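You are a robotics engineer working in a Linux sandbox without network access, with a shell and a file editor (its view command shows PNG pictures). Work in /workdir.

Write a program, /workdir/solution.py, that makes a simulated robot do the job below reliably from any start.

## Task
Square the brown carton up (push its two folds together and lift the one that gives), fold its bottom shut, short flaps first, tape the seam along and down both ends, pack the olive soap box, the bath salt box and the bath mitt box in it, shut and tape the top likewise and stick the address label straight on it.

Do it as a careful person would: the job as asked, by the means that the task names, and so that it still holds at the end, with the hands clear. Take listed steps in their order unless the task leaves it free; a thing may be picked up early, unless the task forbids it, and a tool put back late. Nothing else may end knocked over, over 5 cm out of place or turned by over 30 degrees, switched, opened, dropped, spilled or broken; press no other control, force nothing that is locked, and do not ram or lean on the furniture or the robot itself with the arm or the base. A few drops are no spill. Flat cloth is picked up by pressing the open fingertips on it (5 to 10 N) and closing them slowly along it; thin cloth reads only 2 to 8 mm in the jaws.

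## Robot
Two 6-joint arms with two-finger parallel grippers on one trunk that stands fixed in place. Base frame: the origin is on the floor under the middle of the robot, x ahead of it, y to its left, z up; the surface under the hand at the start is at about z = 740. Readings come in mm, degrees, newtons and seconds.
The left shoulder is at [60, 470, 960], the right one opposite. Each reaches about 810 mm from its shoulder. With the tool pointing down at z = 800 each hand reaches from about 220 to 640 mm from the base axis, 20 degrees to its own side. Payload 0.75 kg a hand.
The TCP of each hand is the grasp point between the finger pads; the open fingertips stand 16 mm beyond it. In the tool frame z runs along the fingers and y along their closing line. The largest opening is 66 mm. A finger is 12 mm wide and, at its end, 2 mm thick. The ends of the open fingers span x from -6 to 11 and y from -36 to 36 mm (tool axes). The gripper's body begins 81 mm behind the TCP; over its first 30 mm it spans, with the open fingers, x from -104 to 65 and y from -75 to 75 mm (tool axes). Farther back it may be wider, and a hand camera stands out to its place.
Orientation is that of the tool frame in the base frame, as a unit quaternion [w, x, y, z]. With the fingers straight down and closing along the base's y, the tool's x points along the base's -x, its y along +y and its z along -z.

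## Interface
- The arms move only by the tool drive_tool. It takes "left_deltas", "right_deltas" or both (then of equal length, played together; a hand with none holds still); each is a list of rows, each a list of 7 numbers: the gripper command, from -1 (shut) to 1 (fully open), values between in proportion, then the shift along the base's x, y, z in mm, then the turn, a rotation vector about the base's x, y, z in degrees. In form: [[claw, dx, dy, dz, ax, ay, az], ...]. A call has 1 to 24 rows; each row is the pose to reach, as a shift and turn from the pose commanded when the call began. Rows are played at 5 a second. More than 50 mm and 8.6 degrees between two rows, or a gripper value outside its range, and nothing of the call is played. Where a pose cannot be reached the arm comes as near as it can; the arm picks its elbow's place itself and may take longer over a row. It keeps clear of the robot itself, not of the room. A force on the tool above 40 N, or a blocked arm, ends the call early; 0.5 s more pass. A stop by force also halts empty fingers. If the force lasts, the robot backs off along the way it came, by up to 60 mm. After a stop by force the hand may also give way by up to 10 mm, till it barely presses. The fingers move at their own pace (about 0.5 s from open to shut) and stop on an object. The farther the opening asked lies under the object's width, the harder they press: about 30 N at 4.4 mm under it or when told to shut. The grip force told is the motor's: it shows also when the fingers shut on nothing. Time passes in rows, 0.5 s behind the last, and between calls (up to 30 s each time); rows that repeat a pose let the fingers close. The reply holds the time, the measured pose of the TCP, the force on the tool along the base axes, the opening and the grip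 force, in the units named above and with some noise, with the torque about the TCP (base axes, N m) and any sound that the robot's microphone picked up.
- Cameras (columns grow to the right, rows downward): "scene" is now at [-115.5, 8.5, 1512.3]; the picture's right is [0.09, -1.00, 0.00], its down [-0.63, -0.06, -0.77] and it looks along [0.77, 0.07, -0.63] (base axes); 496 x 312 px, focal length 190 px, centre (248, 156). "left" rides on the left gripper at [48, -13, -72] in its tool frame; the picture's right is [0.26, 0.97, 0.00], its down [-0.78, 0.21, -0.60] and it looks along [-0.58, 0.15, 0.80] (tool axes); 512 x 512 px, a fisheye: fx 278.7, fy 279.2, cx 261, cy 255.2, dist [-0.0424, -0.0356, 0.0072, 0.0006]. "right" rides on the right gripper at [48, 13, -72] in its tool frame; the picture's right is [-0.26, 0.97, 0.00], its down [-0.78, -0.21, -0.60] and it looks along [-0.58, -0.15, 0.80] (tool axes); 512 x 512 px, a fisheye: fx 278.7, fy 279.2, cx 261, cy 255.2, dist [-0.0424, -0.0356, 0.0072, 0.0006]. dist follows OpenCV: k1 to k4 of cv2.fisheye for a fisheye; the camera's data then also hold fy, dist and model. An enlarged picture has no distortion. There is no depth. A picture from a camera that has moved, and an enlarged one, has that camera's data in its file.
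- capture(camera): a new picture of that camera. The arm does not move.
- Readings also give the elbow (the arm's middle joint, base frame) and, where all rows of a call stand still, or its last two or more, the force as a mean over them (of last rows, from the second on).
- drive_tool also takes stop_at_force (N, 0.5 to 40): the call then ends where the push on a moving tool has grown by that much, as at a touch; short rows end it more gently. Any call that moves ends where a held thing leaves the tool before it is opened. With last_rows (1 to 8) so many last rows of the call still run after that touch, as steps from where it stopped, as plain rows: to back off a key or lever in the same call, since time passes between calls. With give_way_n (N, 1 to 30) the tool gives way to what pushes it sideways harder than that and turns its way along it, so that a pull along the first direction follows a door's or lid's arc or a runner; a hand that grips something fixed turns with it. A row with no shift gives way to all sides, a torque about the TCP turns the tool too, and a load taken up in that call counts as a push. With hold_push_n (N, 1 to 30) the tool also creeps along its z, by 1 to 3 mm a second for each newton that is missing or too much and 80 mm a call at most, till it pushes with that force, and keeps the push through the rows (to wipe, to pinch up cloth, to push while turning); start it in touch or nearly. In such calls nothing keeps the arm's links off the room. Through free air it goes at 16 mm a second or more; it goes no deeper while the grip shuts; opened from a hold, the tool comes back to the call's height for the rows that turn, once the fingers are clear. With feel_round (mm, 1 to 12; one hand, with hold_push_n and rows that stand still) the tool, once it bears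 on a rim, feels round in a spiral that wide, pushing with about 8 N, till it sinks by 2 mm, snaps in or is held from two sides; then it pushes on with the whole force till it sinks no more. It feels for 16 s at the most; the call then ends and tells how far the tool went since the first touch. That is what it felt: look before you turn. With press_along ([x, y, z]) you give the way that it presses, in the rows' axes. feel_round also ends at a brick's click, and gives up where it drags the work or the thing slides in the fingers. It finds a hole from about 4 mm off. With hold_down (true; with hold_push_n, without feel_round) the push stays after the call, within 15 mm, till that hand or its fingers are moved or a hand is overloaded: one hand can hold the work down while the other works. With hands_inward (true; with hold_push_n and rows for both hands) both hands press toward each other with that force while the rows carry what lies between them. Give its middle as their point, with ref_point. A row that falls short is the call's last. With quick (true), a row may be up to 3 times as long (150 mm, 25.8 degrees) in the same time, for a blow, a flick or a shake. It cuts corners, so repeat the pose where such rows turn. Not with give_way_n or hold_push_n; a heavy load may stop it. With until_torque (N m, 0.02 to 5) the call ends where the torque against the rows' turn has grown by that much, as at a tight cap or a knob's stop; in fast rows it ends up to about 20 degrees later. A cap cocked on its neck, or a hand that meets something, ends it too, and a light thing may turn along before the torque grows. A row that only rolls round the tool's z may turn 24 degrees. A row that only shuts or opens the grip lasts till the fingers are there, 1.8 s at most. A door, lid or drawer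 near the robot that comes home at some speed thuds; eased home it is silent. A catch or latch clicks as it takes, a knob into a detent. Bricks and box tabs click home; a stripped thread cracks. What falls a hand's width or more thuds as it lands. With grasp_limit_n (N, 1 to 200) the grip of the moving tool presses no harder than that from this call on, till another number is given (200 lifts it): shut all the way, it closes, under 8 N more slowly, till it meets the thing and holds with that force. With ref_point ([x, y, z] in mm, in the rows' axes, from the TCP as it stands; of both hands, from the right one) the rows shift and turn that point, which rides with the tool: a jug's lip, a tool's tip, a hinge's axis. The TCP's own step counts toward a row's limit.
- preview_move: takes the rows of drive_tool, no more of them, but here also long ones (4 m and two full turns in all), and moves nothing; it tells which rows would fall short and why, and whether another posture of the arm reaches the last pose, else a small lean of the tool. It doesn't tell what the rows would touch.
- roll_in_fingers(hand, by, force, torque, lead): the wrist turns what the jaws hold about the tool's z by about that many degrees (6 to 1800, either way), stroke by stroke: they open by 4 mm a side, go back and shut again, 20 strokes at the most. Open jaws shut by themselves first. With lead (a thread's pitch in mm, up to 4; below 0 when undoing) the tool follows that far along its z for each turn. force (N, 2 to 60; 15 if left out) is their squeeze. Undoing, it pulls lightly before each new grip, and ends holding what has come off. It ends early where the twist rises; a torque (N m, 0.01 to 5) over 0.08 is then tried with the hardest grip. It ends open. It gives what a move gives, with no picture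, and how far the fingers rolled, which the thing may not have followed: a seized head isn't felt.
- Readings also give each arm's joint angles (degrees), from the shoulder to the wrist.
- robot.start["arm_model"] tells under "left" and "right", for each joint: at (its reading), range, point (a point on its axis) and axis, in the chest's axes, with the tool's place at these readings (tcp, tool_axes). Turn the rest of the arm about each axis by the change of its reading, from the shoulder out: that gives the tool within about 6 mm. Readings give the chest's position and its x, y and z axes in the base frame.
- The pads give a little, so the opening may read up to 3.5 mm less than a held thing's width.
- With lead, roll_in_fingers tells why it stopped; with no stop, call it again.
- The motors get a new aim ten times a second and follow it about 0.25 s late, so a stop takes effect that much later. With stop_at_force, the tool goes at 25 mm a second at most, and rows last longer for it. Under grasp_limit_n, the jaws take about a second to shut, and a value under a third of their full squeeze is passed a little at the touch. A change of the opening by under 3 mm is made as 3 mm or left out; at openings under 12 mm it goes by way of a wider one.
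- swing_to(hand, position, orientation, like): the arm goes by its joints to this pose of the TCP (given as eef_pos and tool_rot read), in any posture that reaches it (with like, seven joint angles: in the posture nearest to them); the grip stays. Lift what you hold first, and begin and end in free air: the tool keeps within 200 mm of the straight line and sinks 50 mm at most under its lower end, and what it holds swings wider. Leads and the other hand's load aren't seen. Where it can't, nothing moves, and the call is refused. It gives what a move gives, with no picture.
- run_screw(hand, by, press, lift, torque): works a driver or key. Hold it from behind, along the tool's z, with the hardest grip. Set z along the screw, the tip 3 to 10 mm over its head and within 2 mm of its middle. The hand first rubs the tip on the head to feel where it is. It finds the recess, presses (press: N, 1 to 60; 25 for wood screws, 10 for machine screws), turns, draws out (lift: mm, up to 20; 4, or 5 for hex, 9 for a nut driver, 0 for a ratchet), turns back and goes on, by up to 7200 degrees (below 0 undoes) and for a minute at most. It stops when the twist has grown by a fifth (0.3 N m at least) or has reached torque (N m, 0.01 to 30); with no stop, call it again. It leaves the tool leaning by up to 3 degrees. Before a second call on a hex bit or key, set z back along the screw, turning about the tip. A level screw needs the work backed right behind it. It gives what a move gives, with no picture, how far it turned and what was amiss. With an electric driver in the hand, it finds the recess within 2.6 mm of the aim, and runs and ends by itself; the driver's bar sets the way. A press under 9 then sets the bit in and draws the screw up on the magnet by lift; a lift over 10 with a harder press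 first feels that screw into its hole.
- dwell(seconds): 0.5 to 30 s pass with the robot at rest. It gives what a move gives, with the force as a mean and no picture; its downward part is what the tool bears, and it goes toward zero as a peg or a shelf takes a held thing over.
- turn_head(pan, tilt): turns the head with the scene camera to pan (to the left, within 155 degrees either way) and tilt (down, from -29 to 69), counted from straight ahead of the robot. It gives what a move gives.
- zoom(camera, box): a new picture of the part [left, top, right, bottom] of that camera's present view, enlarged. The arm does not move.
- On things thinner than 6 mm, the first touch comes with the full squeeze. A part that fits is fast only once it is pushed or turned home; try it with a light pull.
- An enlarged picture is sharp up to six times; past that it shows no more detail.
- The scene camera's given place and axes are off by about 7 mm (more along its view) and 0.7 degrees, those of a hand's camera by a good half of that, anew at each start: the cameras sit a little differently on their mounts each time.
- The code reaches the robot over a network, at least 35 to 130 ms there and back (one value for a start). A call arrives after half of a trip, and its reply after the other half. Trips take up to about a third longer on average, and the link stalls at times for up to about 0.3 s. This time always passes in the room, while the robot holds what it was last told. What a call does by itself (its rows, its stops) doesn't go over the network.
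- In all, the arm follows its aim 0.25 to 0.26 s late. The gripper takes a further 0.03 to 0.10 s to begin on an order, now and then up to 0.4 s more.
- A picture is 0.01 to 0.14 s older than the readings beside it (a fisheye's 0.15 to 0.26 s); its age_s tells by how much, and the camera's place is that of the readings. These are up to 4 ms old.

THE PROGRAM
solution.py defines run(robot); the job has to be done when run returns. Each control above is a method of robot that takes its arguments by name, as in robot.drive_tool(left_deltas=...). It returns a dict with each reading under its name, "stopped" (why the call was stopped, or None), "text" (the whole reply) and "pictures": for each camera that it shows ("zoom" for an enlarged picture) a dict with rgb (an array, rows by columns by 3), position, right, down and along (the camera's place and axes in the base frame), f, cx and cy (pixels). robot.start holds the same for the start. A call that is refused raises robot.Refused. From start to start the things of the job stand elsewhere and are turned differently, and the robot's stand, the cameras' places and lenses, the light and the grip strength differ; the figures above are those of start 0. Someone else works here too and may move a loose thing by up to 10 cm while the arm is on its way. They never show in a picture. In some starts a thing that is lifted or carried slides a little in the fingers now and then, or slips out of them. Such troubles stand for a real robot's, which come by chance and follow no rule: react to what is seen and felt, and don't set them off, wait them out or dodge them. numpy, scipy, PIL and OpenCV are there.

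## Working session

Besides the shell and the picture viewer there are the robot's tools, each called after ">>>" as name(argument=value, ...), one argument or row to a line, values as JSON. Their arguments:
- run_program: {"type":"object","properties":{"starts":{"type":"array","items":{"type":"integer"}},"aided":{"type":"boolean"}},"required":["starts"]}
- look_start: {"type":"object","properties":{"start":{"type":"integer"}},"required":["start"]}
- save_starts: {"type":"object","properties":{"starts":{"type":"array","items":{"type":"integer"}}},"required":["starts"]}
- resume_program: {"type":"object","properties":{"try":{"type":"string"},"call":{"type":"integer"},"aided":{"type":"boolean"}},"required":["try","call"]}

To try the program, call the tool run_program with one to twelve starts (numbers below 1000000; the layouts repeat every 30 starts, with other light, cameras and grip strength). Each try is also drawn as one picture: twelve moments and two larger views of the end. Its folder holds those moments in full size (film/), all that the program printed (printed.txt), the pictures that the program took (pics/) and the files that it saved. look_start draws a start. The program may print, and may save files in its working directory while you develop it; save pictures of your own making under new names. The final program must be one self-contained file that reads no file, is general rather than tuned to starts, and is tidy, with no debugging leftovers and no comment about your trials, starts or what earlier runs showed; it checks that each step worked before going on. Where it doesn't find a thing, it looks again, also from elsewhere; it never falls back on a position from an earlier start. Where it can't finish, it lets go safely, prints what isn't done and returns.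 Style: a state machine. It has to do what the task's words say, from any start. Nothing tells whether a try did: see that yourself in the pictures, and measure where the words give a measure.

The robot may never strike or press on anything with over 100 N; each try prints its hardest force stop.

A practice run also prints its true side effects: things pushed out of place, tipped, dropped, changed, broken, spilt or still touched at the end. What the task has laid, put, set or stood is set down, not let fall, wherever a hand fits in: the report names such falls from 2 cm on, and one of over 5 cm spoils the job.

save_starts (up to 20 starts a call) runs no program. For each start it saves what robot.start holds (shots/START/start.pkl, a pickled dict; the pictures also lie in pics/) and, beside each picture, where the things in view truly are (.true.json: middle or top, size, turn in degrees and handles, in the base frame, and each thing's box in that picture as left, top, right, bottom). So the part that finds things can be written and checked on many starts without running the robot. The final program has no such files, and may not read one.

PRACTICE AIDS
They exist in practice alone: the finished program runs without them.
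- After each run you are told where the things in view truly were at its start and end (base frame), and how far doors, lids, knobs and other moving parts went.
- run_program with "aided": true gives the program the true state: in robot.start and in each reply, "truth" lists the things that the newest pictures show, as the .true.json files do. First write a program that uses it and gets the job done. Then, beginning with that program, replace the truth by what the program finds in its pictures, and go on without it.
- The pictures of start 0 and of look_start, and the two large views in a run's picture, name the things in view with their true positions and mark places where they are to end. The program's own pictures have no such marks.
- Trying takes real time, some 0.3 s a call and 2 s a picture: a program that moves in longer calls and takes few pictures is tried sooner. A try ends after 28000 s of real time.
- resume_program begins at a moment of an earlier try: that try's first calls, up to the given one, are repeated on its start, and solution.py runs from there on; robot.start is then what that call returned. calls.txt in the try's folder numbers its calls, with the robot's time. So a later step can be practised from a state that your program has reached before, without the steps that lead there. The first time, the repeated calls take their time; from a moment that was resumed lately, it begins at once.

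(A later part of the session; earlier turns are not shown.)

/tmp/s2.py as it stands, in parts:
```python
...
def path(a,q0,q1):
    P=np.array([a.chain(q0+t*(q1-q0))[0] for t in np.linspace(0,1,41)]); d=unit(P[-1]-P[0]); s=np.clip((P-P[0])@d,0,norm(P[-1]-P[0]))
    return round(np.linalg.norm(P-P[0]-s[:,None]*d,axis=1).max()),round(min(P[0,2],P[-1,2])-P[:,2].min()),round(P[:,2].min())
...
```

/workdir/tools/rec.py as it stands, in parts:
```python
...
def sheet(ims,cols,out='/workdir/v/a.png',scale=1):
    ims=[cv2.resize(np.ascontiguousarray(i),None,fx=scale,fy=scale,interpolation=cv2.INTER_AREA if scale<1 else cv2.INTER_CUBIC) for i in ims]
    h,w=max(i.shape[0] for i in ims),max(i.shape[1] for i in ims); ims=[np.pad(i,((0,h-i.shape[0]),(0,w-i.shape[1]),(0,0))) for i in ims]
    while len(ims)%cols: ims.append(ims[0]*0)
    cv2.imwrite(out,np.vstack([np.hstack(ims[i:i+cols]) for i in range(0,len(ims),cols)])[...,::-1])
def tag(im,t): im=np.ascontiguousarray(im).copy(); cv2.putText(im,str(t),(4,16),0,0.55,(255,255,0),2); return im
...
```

>>> run_program(
  starts=[314821,751740,789148,155199,84295,380857,683502,759824,675560,465528,987414,139253],
)

```text
start 314821: the program ran to its end; ended at 993 s after 578 calls; force stops 0; side effects: none; picture: runs/097_start314821/film.png
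truly, at the start (base frame, mm): olive soap box middle [603.0, 348.0, 776.0], turned 19.0 degrees; brown carton inside top [472.0, 128.0, 813.0], turned -95.0 degrees; bath salt box middle [616.0, 435.0, 781.0], turned 19.0 degrees; bath mitt box middle [558.0, 497.0, 779.0], turned 19.0 degrees; address label middle [478.0, -431.0, 815.0], turned -99.0 degrees; brown carton back bottom flap middle [417.0, -7.0, 751.0], turned to 0.0 degrees (shut 90.0, open 0.0); brown carton back wall middle [500.0, -15.0, 751.0], turned to 178.0 degrees (shut 90.0, open 0.0); brown carton front bottom flap middle [430.0, 132.0, 742.0], turned to 0.0 degrees (shut 90.0, open 0.0); brown carton left bottom flap middle [437.0, 161.0, 748.0], turned to 0.0 degrees (shut 90.0, open 0.0); brown carton back top flap middle [584.0, -23.0, 751.0], turned to 0.0 degrees (shut 90.0, open 0.0); brown carton left wall middle [516.0, 154.0, 748.0], turned to 2.0 degrees (shut 90.0, open 0.0); gift board middle [597.0, 428.0, 744.0], turned 19.0 degrees; brown carton front top flap middle [597.0, 116.0, 742.0], turned to 0.0 degrees (shut 90.0, open 0.0); red tape gun middle [531.0, -242.0, 769.0], turned -1.0 degrees; brown carton left top flap middle [596.0, 147.0, 748.0], turned to 0.0 degrees (shut 90.0, open 0.0)
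truly, at the end (base frame, mm): brown carton middle [352.0, -56.0, 790.0], turned 150.0 degrees; olive soap box middle [386.0, -2.0, 771.0], turned -121.0 degrees; brown carton inside top [388.0, 7.0, 748.0], turned 150.0 degrees; bath salt box middle [440.0, -44.0, 780.0], turned -119.0 degrees; bath mitt box middle [341.0, 24.0, 778.0], turned -120.0 degrees; address label middle [370.0, -23.0, 840.0], turned -119.0 degrees
truly, parts that move: brown carton back bottom flap turns from 90 (shut) to 0 (open) degrees: 0 at the start, -80.6 to 90.4 on the way, 90 at the end; brown carton back wall turns from 90 (shut) to 0 (open) degrees: 178 at the start, 45 to 178 on the way, 90.2 at the end; brown carton front bottom flap turns from 90 (shut) to 0 (open) degrees: 0 at the start, -1.6 to 90.7 on the way, 90 at the end; brown carton left bottom flap turns from 90 (shut) to 0 (open) degrees: 0 at the start, 0 to 121 on the way, 89.7 at the end; brown carton back top flap turns from 90 (shut) to 0 (open) degrees: 0 at the start, -1.4 to 90.3 on the way, 90.3 at the end; brown carton left wall turns from 90 (shut) to 0 (open) degrees: 2 at the start, 2 to 135 on the way, 89.8 at the end; brown carton front top flap turns from 90 (shut) to 0 (open) degrees: 0 at the start, -1.3 to 90.8 on the way, 90.3 at the end; brown carton left top flap turns from 90 (shut) to 0 (open) degrees: 0 at the start, 0 to 108.1 on the way, 89.9 at the end

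start 751740: the program ran to its end; ended at 1015 s after 578 calls; force stops 0; side effects: none; picture: runs/097_start751740/film.png
truly, at the start (base frame, mm): brown carton middle [391.0, 262.0, 742.0], turned -69.0 degrees; olive soap box middle [541.0, 544.0, 776.0], turned 111.0 degrees; brown carton inside top [352.0, 247.0, 813.0], turned -69.0 degrees; bath salt box middle [454.0, 553.0, 781.0], turned 111.0 degrees; bath mitt box middle [394.0, 492.0, 779.0], turned 111.0 degrees; address label middle [409.0, -316.0, 815.0], turned -117.0 degrees; brown carton back bottom flap middle [362.0, 101.0, 751.0], turned to 0.0 degrees (shut 90.0, open 0.0); brown carton back wall middle [441.0, 131.0, 751.0], turned to 178.0 degrees (shut 90.0, open 0.0); red tape gun middle [424.0, -161.0, 769.0], turned 1.0 degrees; brown carton back top flap middle [519.0, 161.0, 751.0], turned to 0.0 degrees (shut 90.0, open 0.0); brown carton front bottom flap middle [313.0, 232.0, 742.0], turned to 0.0 degrees (shut 90.0, open 0.0); brown carton left bottom flap middle [305.0, 261.0, 748.0], turned to 0.0 degrees (shut 90.0, open 0.0); brown carton left wall middle [380.0, 290.0, 748.0], turned to 2.0 degrees (shut 90.0, open 0.0); gift board middle [461.0, 534.0, 744.0], turned 111.0 degrees; brown carton front top flap middle [469.0, 292.0, 742.0], turned to 0.0 degrees (shut 90.0, open 0.0); brown carton left top flap middle [455.0, 318.0, 748.0], turned to 0.0 degrees (shut 90.0, open 0.0)
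truly, at the end (base frame, mm): brown carton middle [330.0, -32.0, 790.0], turned 153.0 degrees; olive soap box middle [354.0, 19.0, 771.0], turned 64.0 degrees; brown carton inside top [363.0, 32.0, 748.0], turned 153.0 degrees; bath salt box middle [409.0, -21.0, 780.0], turned 63.0 degrees; bath mitt box middle [313.0, 45.0, 778.0], turned 63.0 degrees; address label middle [367.0, -9.0, 840.0], turned -117.0 degrees; gift board middle [461.0, 534.0, 744.0], turned 111.0 degrees
truly, parts that move: brown carton back bottom flap turns from 90 (shut) to 0 (open) degrees: 0 at the start, -77.9 to 90.4 on the way, 90 at the end; brown carton back wall turns from 90 (shut) to 0 (open) degrees: 178 at the start, 45 to 178 on the way, 90.9 at the end; brown carton back top flap turns from 90 (shut) to 0 (open) degrees: 0 at the start, -1.4 to 90.4 on the way, 90.3 at the end; brown carton front bottom flap turns from 90 (shut) to 0 (open) degrees: 0 at the start, -0.7 to 90.6 on the way, 90 at the end; brown carton left bottom flap turns from 90 (shut) to 0 (open) degrees: 0 at the start, 0 to 126.2 on the way, 89.7 at the end; brown carton left wall turns from 90 (shut) to 0 (open) degrees: 2 at the start, 2 to 135 on the way, 89.1 at the end; brown carton front top flap turns from 90 (shut) to 0 (open) degrees: 0 at the start, -1.5 to 90.8 on the way, 90.3 at the end; brown carton left top flap turns from 90 (shut) to 0 (open) degrees: 0 at the start, -3.5 to 107.6 on the way, 89.9 at the end

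start 789148: the program ran to its end; ended at 1008 s after 586 calls; force stops 0; side effects: none; picture: runs/097_start789148/film.png
truly, at the start (base frame, mm): brown carton middle [464.0, 84.0, 742.0], turned -98.0 degrees; olive soap box middle [600.0, 378.0, 776.0], turned 95.0 degrees; brown carton inside top [422.0, 89.0, 813.0], turned -98.0 degrees; bath salt box middle [519.0, 411.0, 781.0], turned 95.0 degrees; bath mitt box middle [444.0, 370.0, 779.0], turned 95.0 degrees; address label middle [443.0, -411.0, 815.0], turned -89.0 degrees; brown carton back bottom flap middle [362.0, -44.0, 751.0], turned to 0.0 degrees (shut 90.0, open 0.0); brown carton back wall middle [445.0, -55.0, 751.0], turned to 178.0 degrees (shut 90.0, open 0.0); brown carton front bottom flap middle [381.0, 95.0, 742.0], turned to 0.0 degrees (shut 90.0, open 0.0); brown carton left bottom flap middle [389.0, 124.0, 748.0], turned to 0.0 degrees (shut 90.0, open 0.0); brown carton back top flap middle [528.0, -66.0, 751.0], turned to 0.0 degrees (shut 90.0, open 0.0); brown carton left wall middle [468.0, 113.0, 748.0], turned to 2.0 degrees (shut 90.0, open 0.0); red tape gun middle [454.0, -231.0, 769.0], turned 7.0 degrees; brown carton front top flap middle [547.0, 72.0, 742.0], turned to 0.0 degrees (shut 90.0, open 0.0); gift board middle [520.0, 391.0, 744.0], turned 95.0 degrees; brown carton left top flap middle [547.0, 103.0, 748.0], turned to 0.0 degrees (shut 90.0, open 0.0)
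truly, at the end (base frame, mm): brown carton middle [328.0, -42.0, 790.0], turned 152.0 degrees; olive soap box middle [353.0, 7.0, 771.0], turned 61.0 degrees; brown carton inside top [363.0, 21.0, 748.0], turned 152.0 degrees; bath salt box middle [408.0, -31.0, 780.0], turned 61.0 degrees; bath mitt box middle [315.0, 36.0, 778.0], turned 63.0 degrees; address label middle [359.0, -20.0, 840.0], turned -120.0 degrees
truly, parts that move: brown carton back bottom flap turns from 90 (shut) to 0 (open) degrees: 0 at the start, -97.9 to 90.4 on the way, 90 at the end; brown carton back wall turns from 90 (shut) to 0 (open) degrees: 178 at the start, 45 to 178 on the way, 90 at the end; brown carton front bottom flap turns from 90 (shut) to 0 (open) degrees: 0 at the start, -1.5 to 90.8 on the way, 90 at the end; brown carton left bottom flap turns from 90 (shut) to 0 (open) degrees: 0 at the start, 0 to 123.5 on the way, 89.7 at the end; brown carton back top flap turns from 90 (shut) to 0 (open) degrees: 0 at the start, -1.5 to 90.4 on the way, 90.3 at the end; brown carton left wall turns from 90 (shut) to 0 (open) degrees: 2 at the start, 2 to 135 on the way, 90 at the end; brown carton front top flap turns from 90 (shut) to 0 (open) degrees: 0 at the start, -2 to 90.9 on the way, 90.3 at the end; brown carton left top flap turns from 90 (shut) to 0 (open) degrees: 0 at the start, -3.2 to 108.1 on the way, 89.9 at the end

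start 155199: the program ran to its end; ended at 475 s after 310 calls; force stops 0; side effects: none; picture: runs/097_start155199/film.png
truly, at the start (base frame, mm): brown carton middle [454.0, -33.0, 742.0], turned -72.0 degrees; olive soap box middle [493.0, 191.0, 776.0], turned -11.0 degrees; brown carton inside top [414.0, -46.0, 813.0], turned -72.0 degrees; bath salt box middle [547.0, 260.0, 781.0], turned -11.0 degrees; bath mitt box middle [527.0, 343.0, 779.0], turned -11.0 degrees; address label middle [462.0, -558.0, 815.0], turned -67.0 degrees; brown carton back bottom flap middle [417.0, -192.0, 751.0], turned to 0.0 degrees (shut 90.0, open 0.0); brown carton front bottom flap middle [374.0, -59.0, 742.0], turned to 0.0 degrees (shut 90.0, open 0.0); brown carton left bottom flap middle [369.0, -29.0, 748.0], turned to 0.0 degrees (shut 90.0, open 0.0); brown carton left wall middle [445.0, -5.0, 748.0], turned to 2.0 degrees (shut 90.0, open 0.0); brown carton back wall middle [497.0, -167.0, 751.0], turned to 178.0 degrees (shut 90.0, open 0.0); red tape gun middle [433.0, -337.0, 769.0], turned -14.0 degrees; brown carton left top flap middle [521.0, 20.0, 748.0], turned to 0.0 degrees (shut 90.0, open 0.0); brown carton front top flap middle [534.0, -8.0, 742.0], turned to 0.0 degrees (shut 90.0, open 0.0); gift board middle [527.0, 264.0, 744.0], turned -11.0 degrees; brown carton back top flap middle [577.0, -141.0, 751.0], turned to 0.0 degrees (shut 90.0, open 0.0)
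truly, at the end (base frame, mm): brown carton middle [308.0, -111.0, 859.0], turned -29.0 degrees; olive soap box middle [493.0, 191.0, 776.0], turned -11.0 degrees; brown carton inside top [343.0, -48.0, 901.0], turned -29.0 degrees; bath salt box middle [547.0, 260.0, 781.0], turned -11.0 degrees; bath mitt box middle [527.0, 343.0, 779.0], turned -11.0 degrees; address label middle [462.0, -558.0, 815.0], turned -67.0 degrees; label feeder middle [497.0, -543.0, 777.0], turned -67.0 degrees
truly, parts that move: brown carton back bottom flap turns from 90 (shut) to 0 (open) degrees: 0 at the start, -81.4 to 90.3 on the way, 52.3 at the end; brown carton front bottom flap turns from 90 (shut) to 0 (open) degrees: 0 at the start, -1.5 to 90.7 on the way, 52.2 at the end; brown carton left bottom flap turns from 90 (shut) to 0 (open) degrees: 0 at the start, 0 to 121.7 on the way, 86.9 at the end; brown carton left wall turns from 90 (shut) to 0 (open) degrees: 2 at the start, 2 to 135 on the way, 89.9 at the end; brown carton back wall turns from 90 (shut) to 0 (open) degrees: 178 at the start, 45 to 178 on the way, 90.1 at the end; brown carton left top flap turns from 90 (shut) to 0 (open) degrees: 0 at the start, 0 to 0 on the way, 0 at the end; brown carton front top flap turns from 90 (shut) to 0 (open) degrees: 0 at the start, -1.4 to 1.5 on the way, 1.4 at the end; brown carton back top flap turns from 90 (shut) to 0 (open) degrees: 0 at the start, -0.1 to 2 on the way, 0.1 at the end
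tape first end: a move was stopped (stopped in row 1 (right hand): the held thing left the tool; the commanded pose is now the measured one)
take gun: the tape gun is not to be seen
take gun: the tape gun is not to be seen
take gun: the tape gun is not to be seen
take gun: the tape gun is not to be seen
Not done: tape the bottom, pack the olive soap box, pack the bath salt box, pack the bath mitt box, fold the top shut, tape the top, stick the label on

start 84295: the program ran to its end; ended at 972 s after 571 calls; force stops 0; side effects: none; picture: runs/097_start84295/film.png
truly, at the start (base frame, mm): olive soap box middle [429.0, 220.0, 776.0], turned -54.0 degrees; brown carton inside top [424.0, -21.0, 813.0], turned -113.0 degrees; bath salt box middle [515.0, 233.0, 781.0], turned -54.0 degrees; bath mitt box middle [558.0, 308.0, 779.0], turned -54.0 degrees; address label middle [522.0, -546.0, 815.0], turned -88.0 degrees; brown carton left bottom flap middle [401.0, 21.0, 748.0], turned to 0.0 degrees (shut 90.0, open 0.0); brown carton back bottom flap middle [330.0, -133.0, 751.0], turned to 0.0 degrees (shut 90.0, open 0.0); brown carton front bottom flap middle [386.0, -5.0, 742.0], turned to 0.0 degrees (shut 90.0, open 0.0); brown carton back wall middle [407.0, -167.0, 751.0], turned to 178.0 degrees (shut 90.0, open 0.0); brown carton left wall middle [475.0, -10.0, 748.0], turned to 2.0 degrees (shut 90.0, open 0.0); gift board middle [504.0, 249.0, 744.0], turned -54.0 degrees; brown carton back top flap middle [484.0, -200.0, 751.0], turned to 0.0 degrees (shut 90.0, open 0.0); brown carton front top flap middle [540.0, -71.0, 742.0], turned to 0.0 degrees (shut 90.0, open 0.0); brown carton left top flap middle [548.0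, -42.0, 748.0], turned to 0.0 degrees (shut 90.0, open 0.0); red tape gun middle [538.0, -379.0, 769.0], turned -3.0 degrees
truly, at the end (base frame, mm): brown carton middle [344.0, -66.0, 790.0], turned 150.0 degrees; olive soap box middle [376.0, -23.0, 771.0], turned -120.0 degrees; brown carton inside top [380.0, -4.0, 748.0], turned 150.0 degrees; bath salt box middle [430.0, -60.0, 780.0], turned -120.0 degrees; bath mitt box middle [333.0, 15.0, 778.0], turned -117.0 degrees; address label middle [356.0, -31.0, 840.0], turned -121.0 degrees
truly, parts that move: brown carton left bottom flap turns from 90 (shut) to 0 (open) degrees: 0 at the start, 0 to 120.9 on the way, 89.7 at the end; brown carton back bottom flap turns from 90 (shut) to 0 (open) degrees: 0 at the start, -80 to 90.4 on the way, 90 at the end; brown carton front bottom flap turns from 90 (shut) to 0 (open) degrees: 0 at the start, -1.5 to 90.8 on the way, 90 at the end; brown carton back wall turns from 90 (shut) to 0 (open) degrees: 178 at the start, 45 to 178 on the way, 90.1 at the end; brown carton left wall turns from 90 (shut) to 0 (open) degrees: 2 at the start, 2 to 135 on the way, 89.9 at the end; brown carton back top flap turns from 90 (shut) to 0 (open) degrees: 0 at the start, -2.9 to 90.4 on the way, 90.3 at the end; brown carton front top flap turns from 90 (shut) to 0 (open) degrees: 0 at the start, -1.6 to 90.7 on the way, 90.2 at the end; brown carton left top flap turns from 90 (shut) to 0 (open) degrees: 0 at the start, 0 to 108.7 on the way, 89.9 at the end

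start 380857: the program ran to its end; ended at 993 s after 569 calls; force stops 0; side effects: none; picture: runs/097_start380857/film.png
truly, at the start (base frame, mm): olive soap box middle [377.0, 542.0, 776.0], turned -126.0 degrees; brown carton inside top [438.0, 144.0, 813.0], turned -90.0 degrees; bath salt box middle [416.0, 464.0, 781.0], turned -126.0 degrees; bath mitt box middle [499.0, 446.0, 779.0], turned -126.0 degrees; address label middle [435.0, -373.0, 815.0], turned -91.0 degrees; brown carton back bottom flap middle [395.0, 5.0, 751.0], turned to 0.0 degrees (shut 90.0, open 0.0); brown carton front bottom flap middle [396.0, 145.0, 742.0], turned to 0.0 degrees (shut 90.0, open 0.0); brown carton left bottom flap middle [400.0, 175.0, 748.0], turned to 0.0 degrees (shut 90.0, open 0.0); brown carton back wall middle [479.0, 4.0, 751.0], turned to 178.0 degrees (shut 90.0, open 0.0); gift board middle [428.0, 480.0, 744.0], turned -126.0 degrees; brown carton left wall middle [480.0, 174.0, 748.0], turned to 2.0 degrees (shut 90.0, open 0.0); brown carton back top flap middle [563.0, 4.0, 751.0], turned to 0.0 degrees (shut 90.0, open 0.0); red tape gun middle [497.0, -172.0, 769.0], turned -4.0 degrees; brown carton front top flap middle [564.0, 144.0, 742.0], turned to 0.0 degrees (shut 90.0, open 0.0); brown carton left top flap middle [560.0, 174.0, 748.0], turned to 0.0 degrees (shut 90.0, open 0.0)
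truly, at the end (base frame, mm): brown carton middle [330.0, -43.0, 790.0], turned 151.0 degrees; olive soap box middle [355.0, 10.0, 771.0], turned 63.0 degrees; brown carton inside top [364.0, 20.0, 748.0], turned 151.0 degrees; bath salt box middle [406.0, -27.0, 780.0], turned 65.0 degrees; bath mitt box middle [312.0, 39.0, 778.0], turned 63.0 degrees; address label middle [358.0, -20.0, 840.0], turned -121.0 degrees; gift board middle [428.0, 480.0, 744.0], turned -126.0 degrees
truly, parts that move: brown carton back bottom flap turns from 90 (shut) to 0 (open) degrees: 0 at the start, -71.4 to 90.4 on the way, 90 at the end; brown carton front bottom flap turns from 90 (shut) to 0 (open) degrees: 0 at the start, -1.5 to 90.8 on the way, 90 at the end; brown carton left bottom flap turns from 90 (shut) to 0 (open) degrees: 0 at the start, 0 to 120.9 on the way, 89.7 at the end; brown carton back wall turns from 90 (shut) to 0 (open) degrees: 178 at the start, 45 to 178 on the way, 90.5 at the end; brown carton left wall turns from 90 (shut) to 0 (open) degrees: 2 at the start, 2 to 135 on the way, 89.5 at the end; brown carton back top flap turns from 90 (shut) to 0 (open) degrees: 0 at the start, -1.1 to 90.3 on the way, 90.3 at the end; brown carton front top flap turns from 90 (shut) to 0 (open) degrees: 0 at the start, -1.1 to 90.7 on the way, 90.3 at the end; brown carton left top flap turns from 90 (shut) to 0 (open) degrees: 0 at the start, -1.5 to 106.7 on the way, 90 at the end

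start 683502: the program ran to its end; ended at 1058 s after 613 calls; force stops 0; side effects: none; picture: runs/097_start683502/film.png
truly, at the start (base frame, mm): brown carton middle [385.0, 28.0, 742.0], turned -84.0 degrees; olive soap box middle [571.0, 327.0, 776.0], turned 115.0 degrees; brown carton inside top [343.0, 24.0, 813.0], turned -84.0 degrees; bath salt box middle [484.0, 330.0, 781.0], turned 115.0 degrees; bath mitt box middle [428.0, 266.0, 779.0], turned 115.0 degrees; address label middle [405.0, -483.0, 815.0], turned -67.0 degrees; brown carton back bottom flap middle [317.0, -120.0, 751.0], turned to 0.0 degrees (shut 90.0, open 0.0); brown carton back wall middle [400.0, -111.0, 751.0], turned to 178.0 degrees (shut 90.0, open 0.0); brown carton front bottom flap middle [302.0, 19.0, 742.0], turned to 0.0 degrees (shut 90.0, open 0.0); brown carton left bottom flap middle [302.0, 49.0, 748.0], turned to 0.0 degrees (shut 90.0, open 0.0); brown carton left wall middle [382.0, 58.0, 748.0], turned to 2.0 degrees (shut 90.0, open 0.0); brown carton back top flap middle [484.0, -102.0, 751.0], turned to 0.0 degrees (shut 90.0, open 0.0); brown carton front top flap middle [468.0, 38.0, 742.0], turned to 0.0 degrees (shut 90.0, open 0.0); gift board middle [492.0, 312.0, 744.0], turned 115.0 degrees; brown carton left top flap middle [461.0, 67.0, 748.0], turned to 0.0 degrees (shut 90.0, open 0.0); red tape gun middle [446.0, -283.0, 769.0], turned -7.0 degrees
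truly, at the end (base frame, mm): brown carton middle [327.0, -41.0, 790.0], turned 152.0 degrees; olive soap box middle [354.0, 13.0, 771.0], turned 62.0 degrees; brown carton inside top [361.0, 23.0, 748.0], turned 152.0 degrees; bath salt box middle [408.0, -26.0, 780.0], turned 63.0 degrees; bath mitt box middle [311.0, 41.0, 778.0], turned 63.0 degrees; address label middle [365.0, -19.0, 840.0], turned -119.0 degrees; label feeder middle [440.0, -468.0, 777.0], turned -67.0 degrees
truly, parts that move: brown carton back bottom flap turns from 90 (shut) to 0 (open) degrees: 0 at the start, -94.8 to 90.3 on the way, 90 at the end; brown carton back wall turns from 90 (shut) to 0 (open) degrees: 178 at the start, 45 to 178 on the way, 90.5 at the end; brown carton front bottom flap turns from 90 (shut) to 0 (open) degrees: 0 at the start, -0.5 to 90.6 on the way, 90 at the end; brown carton left bottom flap turns from 90 (shut) to 0 (open) degrees: 0 at the start, 0 to 123.2 on the way, 89.7 at the end; brown carton left wall turns from 90 (shut) to 0 (open) degrees: 2 at the start, 2 to 135 on the way, 89.5 at the end; brown carton back top flap turns from 90 (shut) to 0 (open) degrees: 0 at the start, -1.4 to 90.3 on the way, 90.3 at the end; brown carton front top flap turns from 90 (shut) to 0 (open) degrees: 0 at the start, -1.4 to 90.7 on the way, 90.3 at the end; brown carton left top flap turns from 90 (shut) to 0 (open) degrees: 0 at the start, -1.9 to 107.9 on the way, 90 at the end

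start 759824: the program ran to its end; ended at 973 s after 562 calls; force stops 0; side effects: none; picture: runs/097_start759824/film.png
truly, at the start (base frame, mm): brown carton middle [399.0, 88.0, 742.0], turned -86.0 degrees; olive soap box middle [389.0, 418.0, 776.0], turned -180.0 degrees; brown carton inside top [357.0, 85.0, 813.0], turned -86.0 degrees; bath salt box middle [349.0, 340.0, 781.0], turned -180.0 degrees; bath mitt box middle [384.0, 262.0, 779.0], turned -180.0 degrees; address label middle [406.0, -430.0, 815.0], turned -78.0 degrees; brown carton back bottom flap middle [325.0, -57.0, 751.0], turned to 0.0 degrees (shut 90.0, open 0.0); brown carton back wall middle [409.0, -51.0, 751.0], turned to 178.0 degrees (shut 90.0, open 0.0); brown carton front bottom flap middle [316.0, 82.0, 742.0], turned to 0.0 degrees (shut 90.0, open 0.0); brown carton back top flap middle [493.0, -45.0, 751.0], turned to 0.0 degrees (shut 90.0, open 0.0); brown carton left bottom flap middle [317.0, 113.0, 748.0], turned to 0.0 degrees (shut 90.0, open 0.0); gift board middle [369.0, 340.0, 744.0], turned -180.0 degrees; brown carton left wall middle [397.0, 118.0, 748.0], turned to 2.0 degrees (shut 90.0, open 0.0); red tape gun middle [426.0, -241.0, 769.0], turned 10.0 degrees; brown carton front top flap middle [483.0, 94.0, 742.0], turned to 0.0 degrees (shut 90.0, open 0.0); brown carton left top flap middle [477.0, 124.0, 748.0], turned to 0.0 degrees (shut 90.0, open 0.0)
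truly, at the end (base frame, mm): brown carton middle [324.0, -43.0, 790.0], turned 153.0 degrees; olive soap box middle [353.0, 9.0, 771.0], turned 63.0 degrees; brown carton inside top [357.0, 21.0, 748.0], turned 153.0 degrees; bath salt box middle [403.0, -29.0, 780.0], turned 61.0 degrees; bath mitt box middle [309.0, 38.0, 778.0], turned 62.0 degrees; address label middle [352.0, -18.0, 840.0], turned -119.0 degrees; label feeder middle [443.0, -421.0, 777.0], turned -78.0 degrees
truly, parts that move: brown carton back bottom flap turns from 90 (shut) to 0 (open) degrees: 0 at the start, -84 to 90.4 on the way, 90 at the end; brown carton back wall turns from 90 (shut) to 0 (open) degrees: 178 at the start, 45 to 178 on the way, 91 at the end; brown carton front bottom flap turns from 90 (shut) to 0 (open) degrees: 0 at the start, -1.1 to 90.7 on the way, 90 at the end; brown carton back top flap turns from 90 (shut) to 0 (open) degrees: 0 at the start, -1.6 to 90.4 on the way, 90.3 at the end; brown carton left bottom flap turns from 90 (shut) to 0 (open) degrees: 0 at the start, 0 to 122.9 on the way, 89.7 at the end; brown carton left wall turns from 90 (shut) to 0 (open) degrees: 2 at the start, 2 to 135 on the way, 89 at the end; brown carton front top flap turns from 90 (shut) to 0 (open) degrees: 0 at the start, -1.2 to 90.7 on the way, 90.3 at the end; brown carton left top flap turns from 90 (shut) to 0 (open) degrees: 0 at the start, -2.6 to 107.7 on the way, 89.9 at the end

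start 675560: the program ran to its end; ended at 1133 s after 659 calls; force stops 0; side effects: none; picture: runs/097_start675560/film.png
truly, at the start (base frame, mm): brown carton middle [404.0, 79.0, 742.0], turned -71.0 degrees; olive soap box middle [467.0, 272.0, 776.0], turned -14.0 degrees; brown carton inside top [364.0, 66.0, 814.0], turned -71.0 degrees; bath salt box middle [525.0, 338.0, 781.0], turned -14.0 degrees; bath mitt box middle [510.0, 422.0, 779.0], turned -14.0 degrees; address label middle [429.0, -452.0, 815.0], turned -120.0 degrees; brown carton back bottom flap middle [371.0, -80.0, 751.0], turned to 0.0 degrees (shut 90.0, open 0.0); brown carton back wall middle [450.0, -53.0, 751.0], turned to 178.0 degrees (shut 90.0, open 0.0); brown carton front bottom flap middle [325.0, 52.0, 742.0], turned to -0.0 degrees (shut 90.0, open 0.0); brown carton left bottom flap middle [318.0, 81.0, 748.0], turned to 0.0 degrees (shut 90.0, open 0.0); brown carton left wall middle [394.0, 108.0, 748.0], turned to 2.0 degrees (shut 90.0, open 0.0); brown carton back top flap middle [529.0, -25.0, 751.0], turned to 0.0 degrees (shut 90.0, open 0.0); brown carton left top flap middle [469.0, 134.0, 748.0], turned to 0.0 degrees (shut 90.0, open 0.0); brown carton front top flap middle [483.0, 107.0, 742.0], turned to -0.0 degrees (shut 90.0, open 0.0); red tape gun middle [464.0, -269.0, 769.0], turned 1.0 degrees; gift board middle [505.0, 343.0, 744.0], turned -14.0 degrees
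truly, at the end (base frame, mm): brown carton middle [333.0, -45.0, 790.0], turned 152.0 degrees; olive soap box middle [361.0, 9.0, 771.0], turned -118.0 degrees; brown carton inside top [367.0, 18.0, 748.0], turned 152.0 degrees; bath salt box middle [410.0, -28.0, 780.0], turned -118.0 degrees; bath mitt box middle [316.0, 39.0, 778.0], turned -117.0 degrees; address label middle [361.0, -23.0, 840.0], turned -121.0 degrees; label feeder middle [462.0, -471.0, 777.0], turned -120.0 degrees
truly, parts that move: brown carton back bottom flap turns from 90 (shut) to 0 (open) degrees: 0 at the start, -97.1 to 90.4 on the way, 90 at the end; brown carton back wall turns from 90 (shut) to 0 (open) degrees: 178 at the start, 45 to 178 on the way, 91.2 at the end; brown carton front bottom flap turns from 90 (shut) to 0 (open) degrees: -0 at the start, -0.8 to 90.7 on the way, 90 at the end; brown carton left bottom flap turns from 90 (shut) to 0 (open) degrees: 0 at the start, 0 to 122.9 on the way, 89.7 at the end; brown carton left wall turns from 90 (shut) to 0 (open) degrees: 2 at the start, 2 to 135 on the way, 88.8 at the end; brown carton back top flap turns from 90 (shut) to 0 (open) degrees: 0 at the start, -0.6 to 90.4 on the way, 90.3 at the end; brown carton left top flap turns from 90 (shut) to 0 (open) degrees: 0 at the start, -2.1 to 107 on the way, 89.9 at the end; brown carton front top flap turns from 90 (shut) to 0 (open) degrees: -0 at the start, -1.2 to 90.8 on the way, 90.2 at the end

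start 465528: the program ran to its end; ended at 1050 s after 610 calls; force stops 0; side effects: none; picture: runs/097_start465528/film.png
truly, at the start (base frame, mm): brown carton middle [450.0, 112.0, 742.0], turned -83.0 degrees; olive soap box middle [532.0, 284.0, 776.0], turned 5.0 degrees; brown carton inside top [408.0, 107.0, 813.0], turned -83.0 degrees; bath salt box middle [566.0, 365.0, 781.0], turned 5.0 degrees; bath mitt box middle [525.0, 440.0, 779.0], turned 5.0 degrees; address label middle [424.0, -397.0, 815.0], turned -62.0 degrees; brown carton back bottom flap middle [385.0, -37.0, 751.0], turned to 0.0 degrees (shut 90.0, open 0.0); gift board middle [546.0, 363.0, 744.0], turned 5.0 degrees; brown carton left bottom flap middle [367.0, 132.0, 748.0], turned to 0.0 degrees (shut 90.0, open 0.0); brown carton left wall middle [446.0, 142.0, 748.0], turned to 2.0 degrees (shut 90.0, open 0.0); brown carton front bottom flap middle [367.0, 102.0, 742.0], turned to 0.0 degrees (shut 90.0, open 0.0); brown carton back wall middle [468.0, -27.0, 751.0], turned to 178.0 degrees (shut 90.0, open 0.0); brown carton left top flap middle [526.0, 152.0, 748.0], turned to 0.0 degrees (shut 90.0, open 0.0); brown carton front top flap middle [533.0, 123.0, 742.0], turned to 0.0 degrees (shut 90.0, open 0.0); red tape gun middle [464.0, -197.0, 769.0], turned -2.0 degrees; brown carton back top flap middle [551.0, -16.0, 751.0], turned to 0.0 degrees (shut 90.0, open 0.0)
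truly, at the end (base frame, mm): brown carton middle [321.0, -43.0, 790.0], turned 152.0 degrees; olive soap box middle [346.0, 12.0, 771.0], turned -117.0 degrees; brown carton inside top [355.0, 21.0, 748.0], turned 152.0 degrees; bath salt box middle [399.0, -25.0, 780.0], turned -119.0 degrees; bath mitt box middle [305.0, 40.0, 778.0], turned -119.0 degrees; address label middle [352.0, -16.0, 840.0], turned -119.0 degrees
truly, parts that move: brown carton back bottom flap turns from 90 (shut) to 0 (open) degrees: 0 at the start, -102.8 to 90.4 on the way, 90 at the end; brown carton left bottom flap turns from 90 (shut) to 0 (open) degrees: 0 at the start, 0 to 123.8 on the way, 89.7 at the end; brown carton left wall turns from 90 (shut) to 0 (open) degrees: 2 at the start, 2 to 135 on the way, 87.6 at the end; brown carton front bottom flap turns from 90 (shut) to 0 (open) degrees: 0 at the start, -1.5 to 90.4 on the way, 90 at the end; brown carton back wall turns from 90 (shut) to 0 (open) degrees: 178 at the start, 45 to 178 on the way, 92.4 at the end; brown carton left top flap turns from 90 (shut) to 0 (open) degrees: 0 at the start, -2.1 to 107.1 on the way, 89.9 at the end; brown carton front top flap turns from 90 (shut) to 0 (open) degrees: 0 at the start, -0.7 to 90.6 on the way, 90.3 at the end; brown carton back top flap turns from 90 (shut) to 0 (open) degrees: 0 at the start, -2.9 to 90.3 on the way, 90.3 at the end

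start 987414: the program ran to its end; ended at 1028 s after 576 calls; force stops 0; side effects: none; picture: runs/097_start987414/film.png
truly, at the start (base frame, mm): olive soap box middle [650.0, 460.0, 776.0], turned 102.0 degrees; brown carton inside top [473.0, 196.0, 813.0], turned -135.0 degrees; bath salt box middle [565.0, 483.0, 781.0], turned 102.0 degrees; bath mitt box middle [496.0, 433.0, 779.0], turned 102.0 degrees; address label middle [517.0, -326.0, 815.0], turned -109.0 degrees; brown carton right bottom flap middle [327.0, 102.0, 744.0], turned to -0.0 degrees (shut 90.0, open 0.0); brown carton back bottom flap middle [345.0, 126.0, 751.0], turned to 0.0 degrees (shut 90.0, open 0.0); brown carton back wall middle [405.0, 67.0, 751.0], turned to 178.0 degrees (shut 90.0, open 0.0); brown carton back top flap middle [464.0, 8.0, 751.0], turned to 0.0 degrees (shut 90.0, open 0.0); red tape gun middle [494.0, -141.0, 769.0], turned 7.0 degrees; brown carton front bottom flap middle [444.0, 225.0, 742.0], turned to 0.0 degrees (shut 90.0, open 0.0); brown carton left bottom flap middle [467.0, 244.0, 748.0], turned to 0.0 degrees (shut 90.0, open 0.0); brown carton left wall middle [524.0, 188.0, 748.0], turned to 2.0 degrees (shut 90.0, open 0.0); brown carton front top flap middle [563.0, 107.0, 742.0], turned to 0.0 degrees (shut 90.0, open 0.0); brown carton left top flap middle [581.0, 131.0, 748.0], turned to 0.0 degrees (shut 90.0, open 0.0); gift board middle [569.0, 463.0, 744.0], turned 102.0 degrees
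truly, at the end (base frame, mm): brown carton middle [354.0, -17.0, 790.0], turned 152.0 degrees; olive soap box middle [375.0, 34.0, 771.0], turned 62.0 degrees; brown carton inside top [388.0, 47.0, 748.0], turned 152.0 degrees; bath salt box middle [429.0, -1.0, 780.0], turned 63.0 degrees; bath mitt box middle [337.0, 62.0, 778.0], turned 62.0 degrees; address label middle [358.0, 16.0, 840.0], turned -120.0 degrees
truly, parts that move: brown carton right bottom flap turns from 90 (shut) to 0 (open) degrees: -0 at the start, -0.1 to 105.9 on the way, 89.7 at the end; brown carton back bottom flap turns from 90 (shut) to 0 (open) degrees: 0 at the start, -83.7 to 90.4 on the way, 90 at the end; brown carton back wall turns from 90 (shut) to 0 (open) degrees: 178 at the start, 45 to 178 on the way, 90.8 at the end; brown carton back top flap turns from 90 (shut) to 0 (open) degrees: 0 at the start, -1.8 to 90.4 on the way, 90.3 at the end; brown carton front bottom flap turns from 90 (shut) to 0 (open) degrees: 0 at the start, -1.4 to 90.6 on the way, 90 at the end; brown carton left bottom flap turns from 90 (shut) to 0 (open) degrees: 0 at the start, 0 to 121.9 on the way, 89.7 at the end; brown carton left wall turns from 90 (shut) to 0 (open) degrees: 2 at the start, 2 to 135 on the way, 89.2 at the end; brown carton front top flap turns from 90 (shut) to 0 (open) degrees: 0 at the start, -8.6 to 90.7 on the way, 90.3 at the end

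start 139253: the program ran to its end; ended at 999 s after 567 calls; force stops 0; side effects: none; picture: runs/097_start139253/film.png
truly, at the start (base frame, mm): brown carton middle [453.0, 92.0, 742.0], turned -92.0 degrees; olive soap box middle [582.0, 370.0, 776.0], turned 118.0 degrees; brown carton inside top [411.0, 94.0, 813.0], turned -92.0 degrees; bath salt box middle [494.0, 369.0, 781.0], turned 118.0 degrees; bath mitt box middle [442.0, 301.0, 779.0], turned 118.0 degrees; address label middle [428.0, -436.0, 815.0], turned -76.0 degrees; gift board middle [503.0, 351.0, 744.0], turned 118.0 degrees; brown carton back bottom flap middle [365.0, -45.0, 751.0], turned to 0.0 degrees (shut 90.0, open 0.0); brown carton back wall middle [449.0, -48.0, 751.0], turned to 178.0 degrees (shut 90.0, open 0.0); brown carton left wall middle [454.0, 122.0, 748.0], turned to 2.0 degrees (shut 90.0, open 0.0); brown carton left bottom flap middle [374.0, 125.0, 748.0], turned to 0.0 degrees (shut 90.0, open 0.0); brown carton left top flap middle [534.0, 120.0, 748.0], turned to 0.0 degrees (shut 90.0, open 0.0); brown carton front bottom flap middle [370.0, 95.0, 742.0], turned to 0.0 degrees (shut 90.0, open 0.0); red tape gun middle [429.0, -237.0, 769.0], turned 4.0 degrees; brown carton back top flap middle [533.0, -50.0, 751.0], turned to 0.0 degrees (shut 90.0, open 0.0); brown carton front top flap middle [537.0, 90.0, 742.0], turned to 0.0 degrees (shut 90.0, open 0.0)
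truly, at the end (base frame, mm): brown carton middle [328.0, -41.0, 790.0], turned 152.0 degrees; olive soap box middle [352.0, 10.0, 771.0], turned 61.0 degrees; brown carton inside top [362.0, 22.0, 748.0], turned 152.0 degrees; bath salt box middle [409.0, -22.0, 780.0], turned 66.0 degrees; bath mitt box middle [312.0, 44.0, 778.0], turned 63.0 degrees; address label middle [356.0, -16.0, 840.0], turned -117.0 degrees; label feeder middle [465.0, -426.0, 777.0], turned -76.0 degrees
truly, parts that move: brown carton back bottom flap turns from 90 (shut) to 0 (open) degrees: 0 at the start, -87.4 to 90.4 on the way, 90 at the end; brown carton back wall turns from 90 (shut) to 0 (open) degrees: 178 at the start, 45 to 178 on the way, 91.1 at the end; brown carton left wall turns from 90 (shut) to 0 (open) degrees: 2 at the start, 2 to 135 on the way, 88.9 at the end; brown carton left bottom flap turns from 90 (shut) to 0 (open) degrees: 0 at the start, 0 to 123.4 on the way, 89.7 at the end; brown carton left top flap turns from 90 (shut) to 0 (open) degrees: 0 at the start, -2.3 to 107.4 on the way, 89.9 at the end; brown carton front bottom flap turns from 90 (shut) to 0 (open) degrees: 0 at the start, -1.6 to 90.7 on the way, 90 at the end; brown carton back top flap turns from 90 (shut) to 0 (open) degrees: 0 at the start, -1.5 to 90.3 on the way, 90.3 at the end; brown carton front top flap turns from 90 (shut) to 0 (open) degrees: 0 at the start, -1.6 to 90.7 on the way, 90.3 at the end
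```

```bash
cd /workdir; ls runs/097_start155199 runs/097_start155199/film; tail -45 runs/097_start155199/calls.txt | tr '\n' ';' | cut -c1-1500; echo; ls runs/097_start155199/pics | grep png | tail -42 | tr '\n' ' '; python3 - <<'E'
import sys,glob; sys.path.insert(0,'tools')
from rec import *
ims=[]
for s in [314821, 751740, 789148, 155199, 84295, 380857, 683502, 759824, 675560, 465528, 987414, 139253]:
    f=sorted(glob.glob(f'runs/097_start{s}/pics/*_zoom.png'),key=lambda f:int(f.split('/')[-1].split('_')[0]))
    ims.append(tag(cv2.imread(f[-3])[...,::-1][10:312,80:420],s))
sheet(ims,4,scale=1.0)
E
```

```text
runs/097_start155199:
calls.txt
film
film.png
pics
printed.txt
solution.py

runs/097_start155199/film:
00_0s.png
01_33s.png
02_63s.png
03_100s.png
04_127s.png
05_188s.png
06_233s.png
07_356s.png
08_444s.png
09_461s.png
10_468s.png
11_475s.png
266 453.7 s capture;267 453.9 s zoom;268 454.5 s zoom;269 454.8 s zoom;270 454.9 s zoom;271 456.4 s turn_head;272 456.5 s capture;273 456.6 s zoom;274 456.7 s zoom;275 458.4 s turn_head;276 458.4 s capture;277 458.6 s zoom;278 458.7 s zoom;279 459.6 s drive_tool;280 460.9 s turn_head;281 461.0 s capture;282 461.1 s zoom;283 461.7 s zoom;284 461.9 s zoom;285 462.0 s zoom;286 463.5 s turn_head;287 463.6 s capture;288 463.7 s zoom;289 463.8 s zoom;290 465.5 s turn_head;291 465.6 s capture;292 465.6 s zoom;293 465.8 s zoom;294 466.7 s drive_tool;295 468.0 s turn_head;296 468.1 s capture;297 468.2 s zoom;298 468.8 s zoom;299 469.0 s zoom;300 469.1 s zoom;301 470.6 s turn_head;302 470.7 s capture;303 470.8 s zoom;304 470.9 s zoom;305 472.6 s turn_head;306 472.6 s capture;307 472.7 s zoom;308 472.9 s zoom;309 473.8 s drive_tool;310 474.7 s drive_tool;

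292_zoom.png 293_zoom.png 294_zoom.png 296_scene.png 297_zoom.png 298_zoom.png 300_scene.png 301_zoom.png 302_zoom.png 305_scene.png 306_zoom.png 307_zoom.png 308_zoom.png 309_zoom.png 311_scene.png 312_zoom.png 313_zoom.png 315_scene.png 316_zoom.png 317_zoom.png 320_scene.png 321_zoom.png 322_zoom.png 323_zoom.png 324_zoom.png 326_scene.png 327_zoom.png 328_zoom.png 330_scene.png 331_zoom.png 332_zoom.png 335_scene.png 336_zoom.png 337_zoom.png 338_zoom.png 339_zoom.png 341_scene.png 342_zoom.png 343_zoom.png 345_scene.png 346_zoom.png 347_zoom.png 
```

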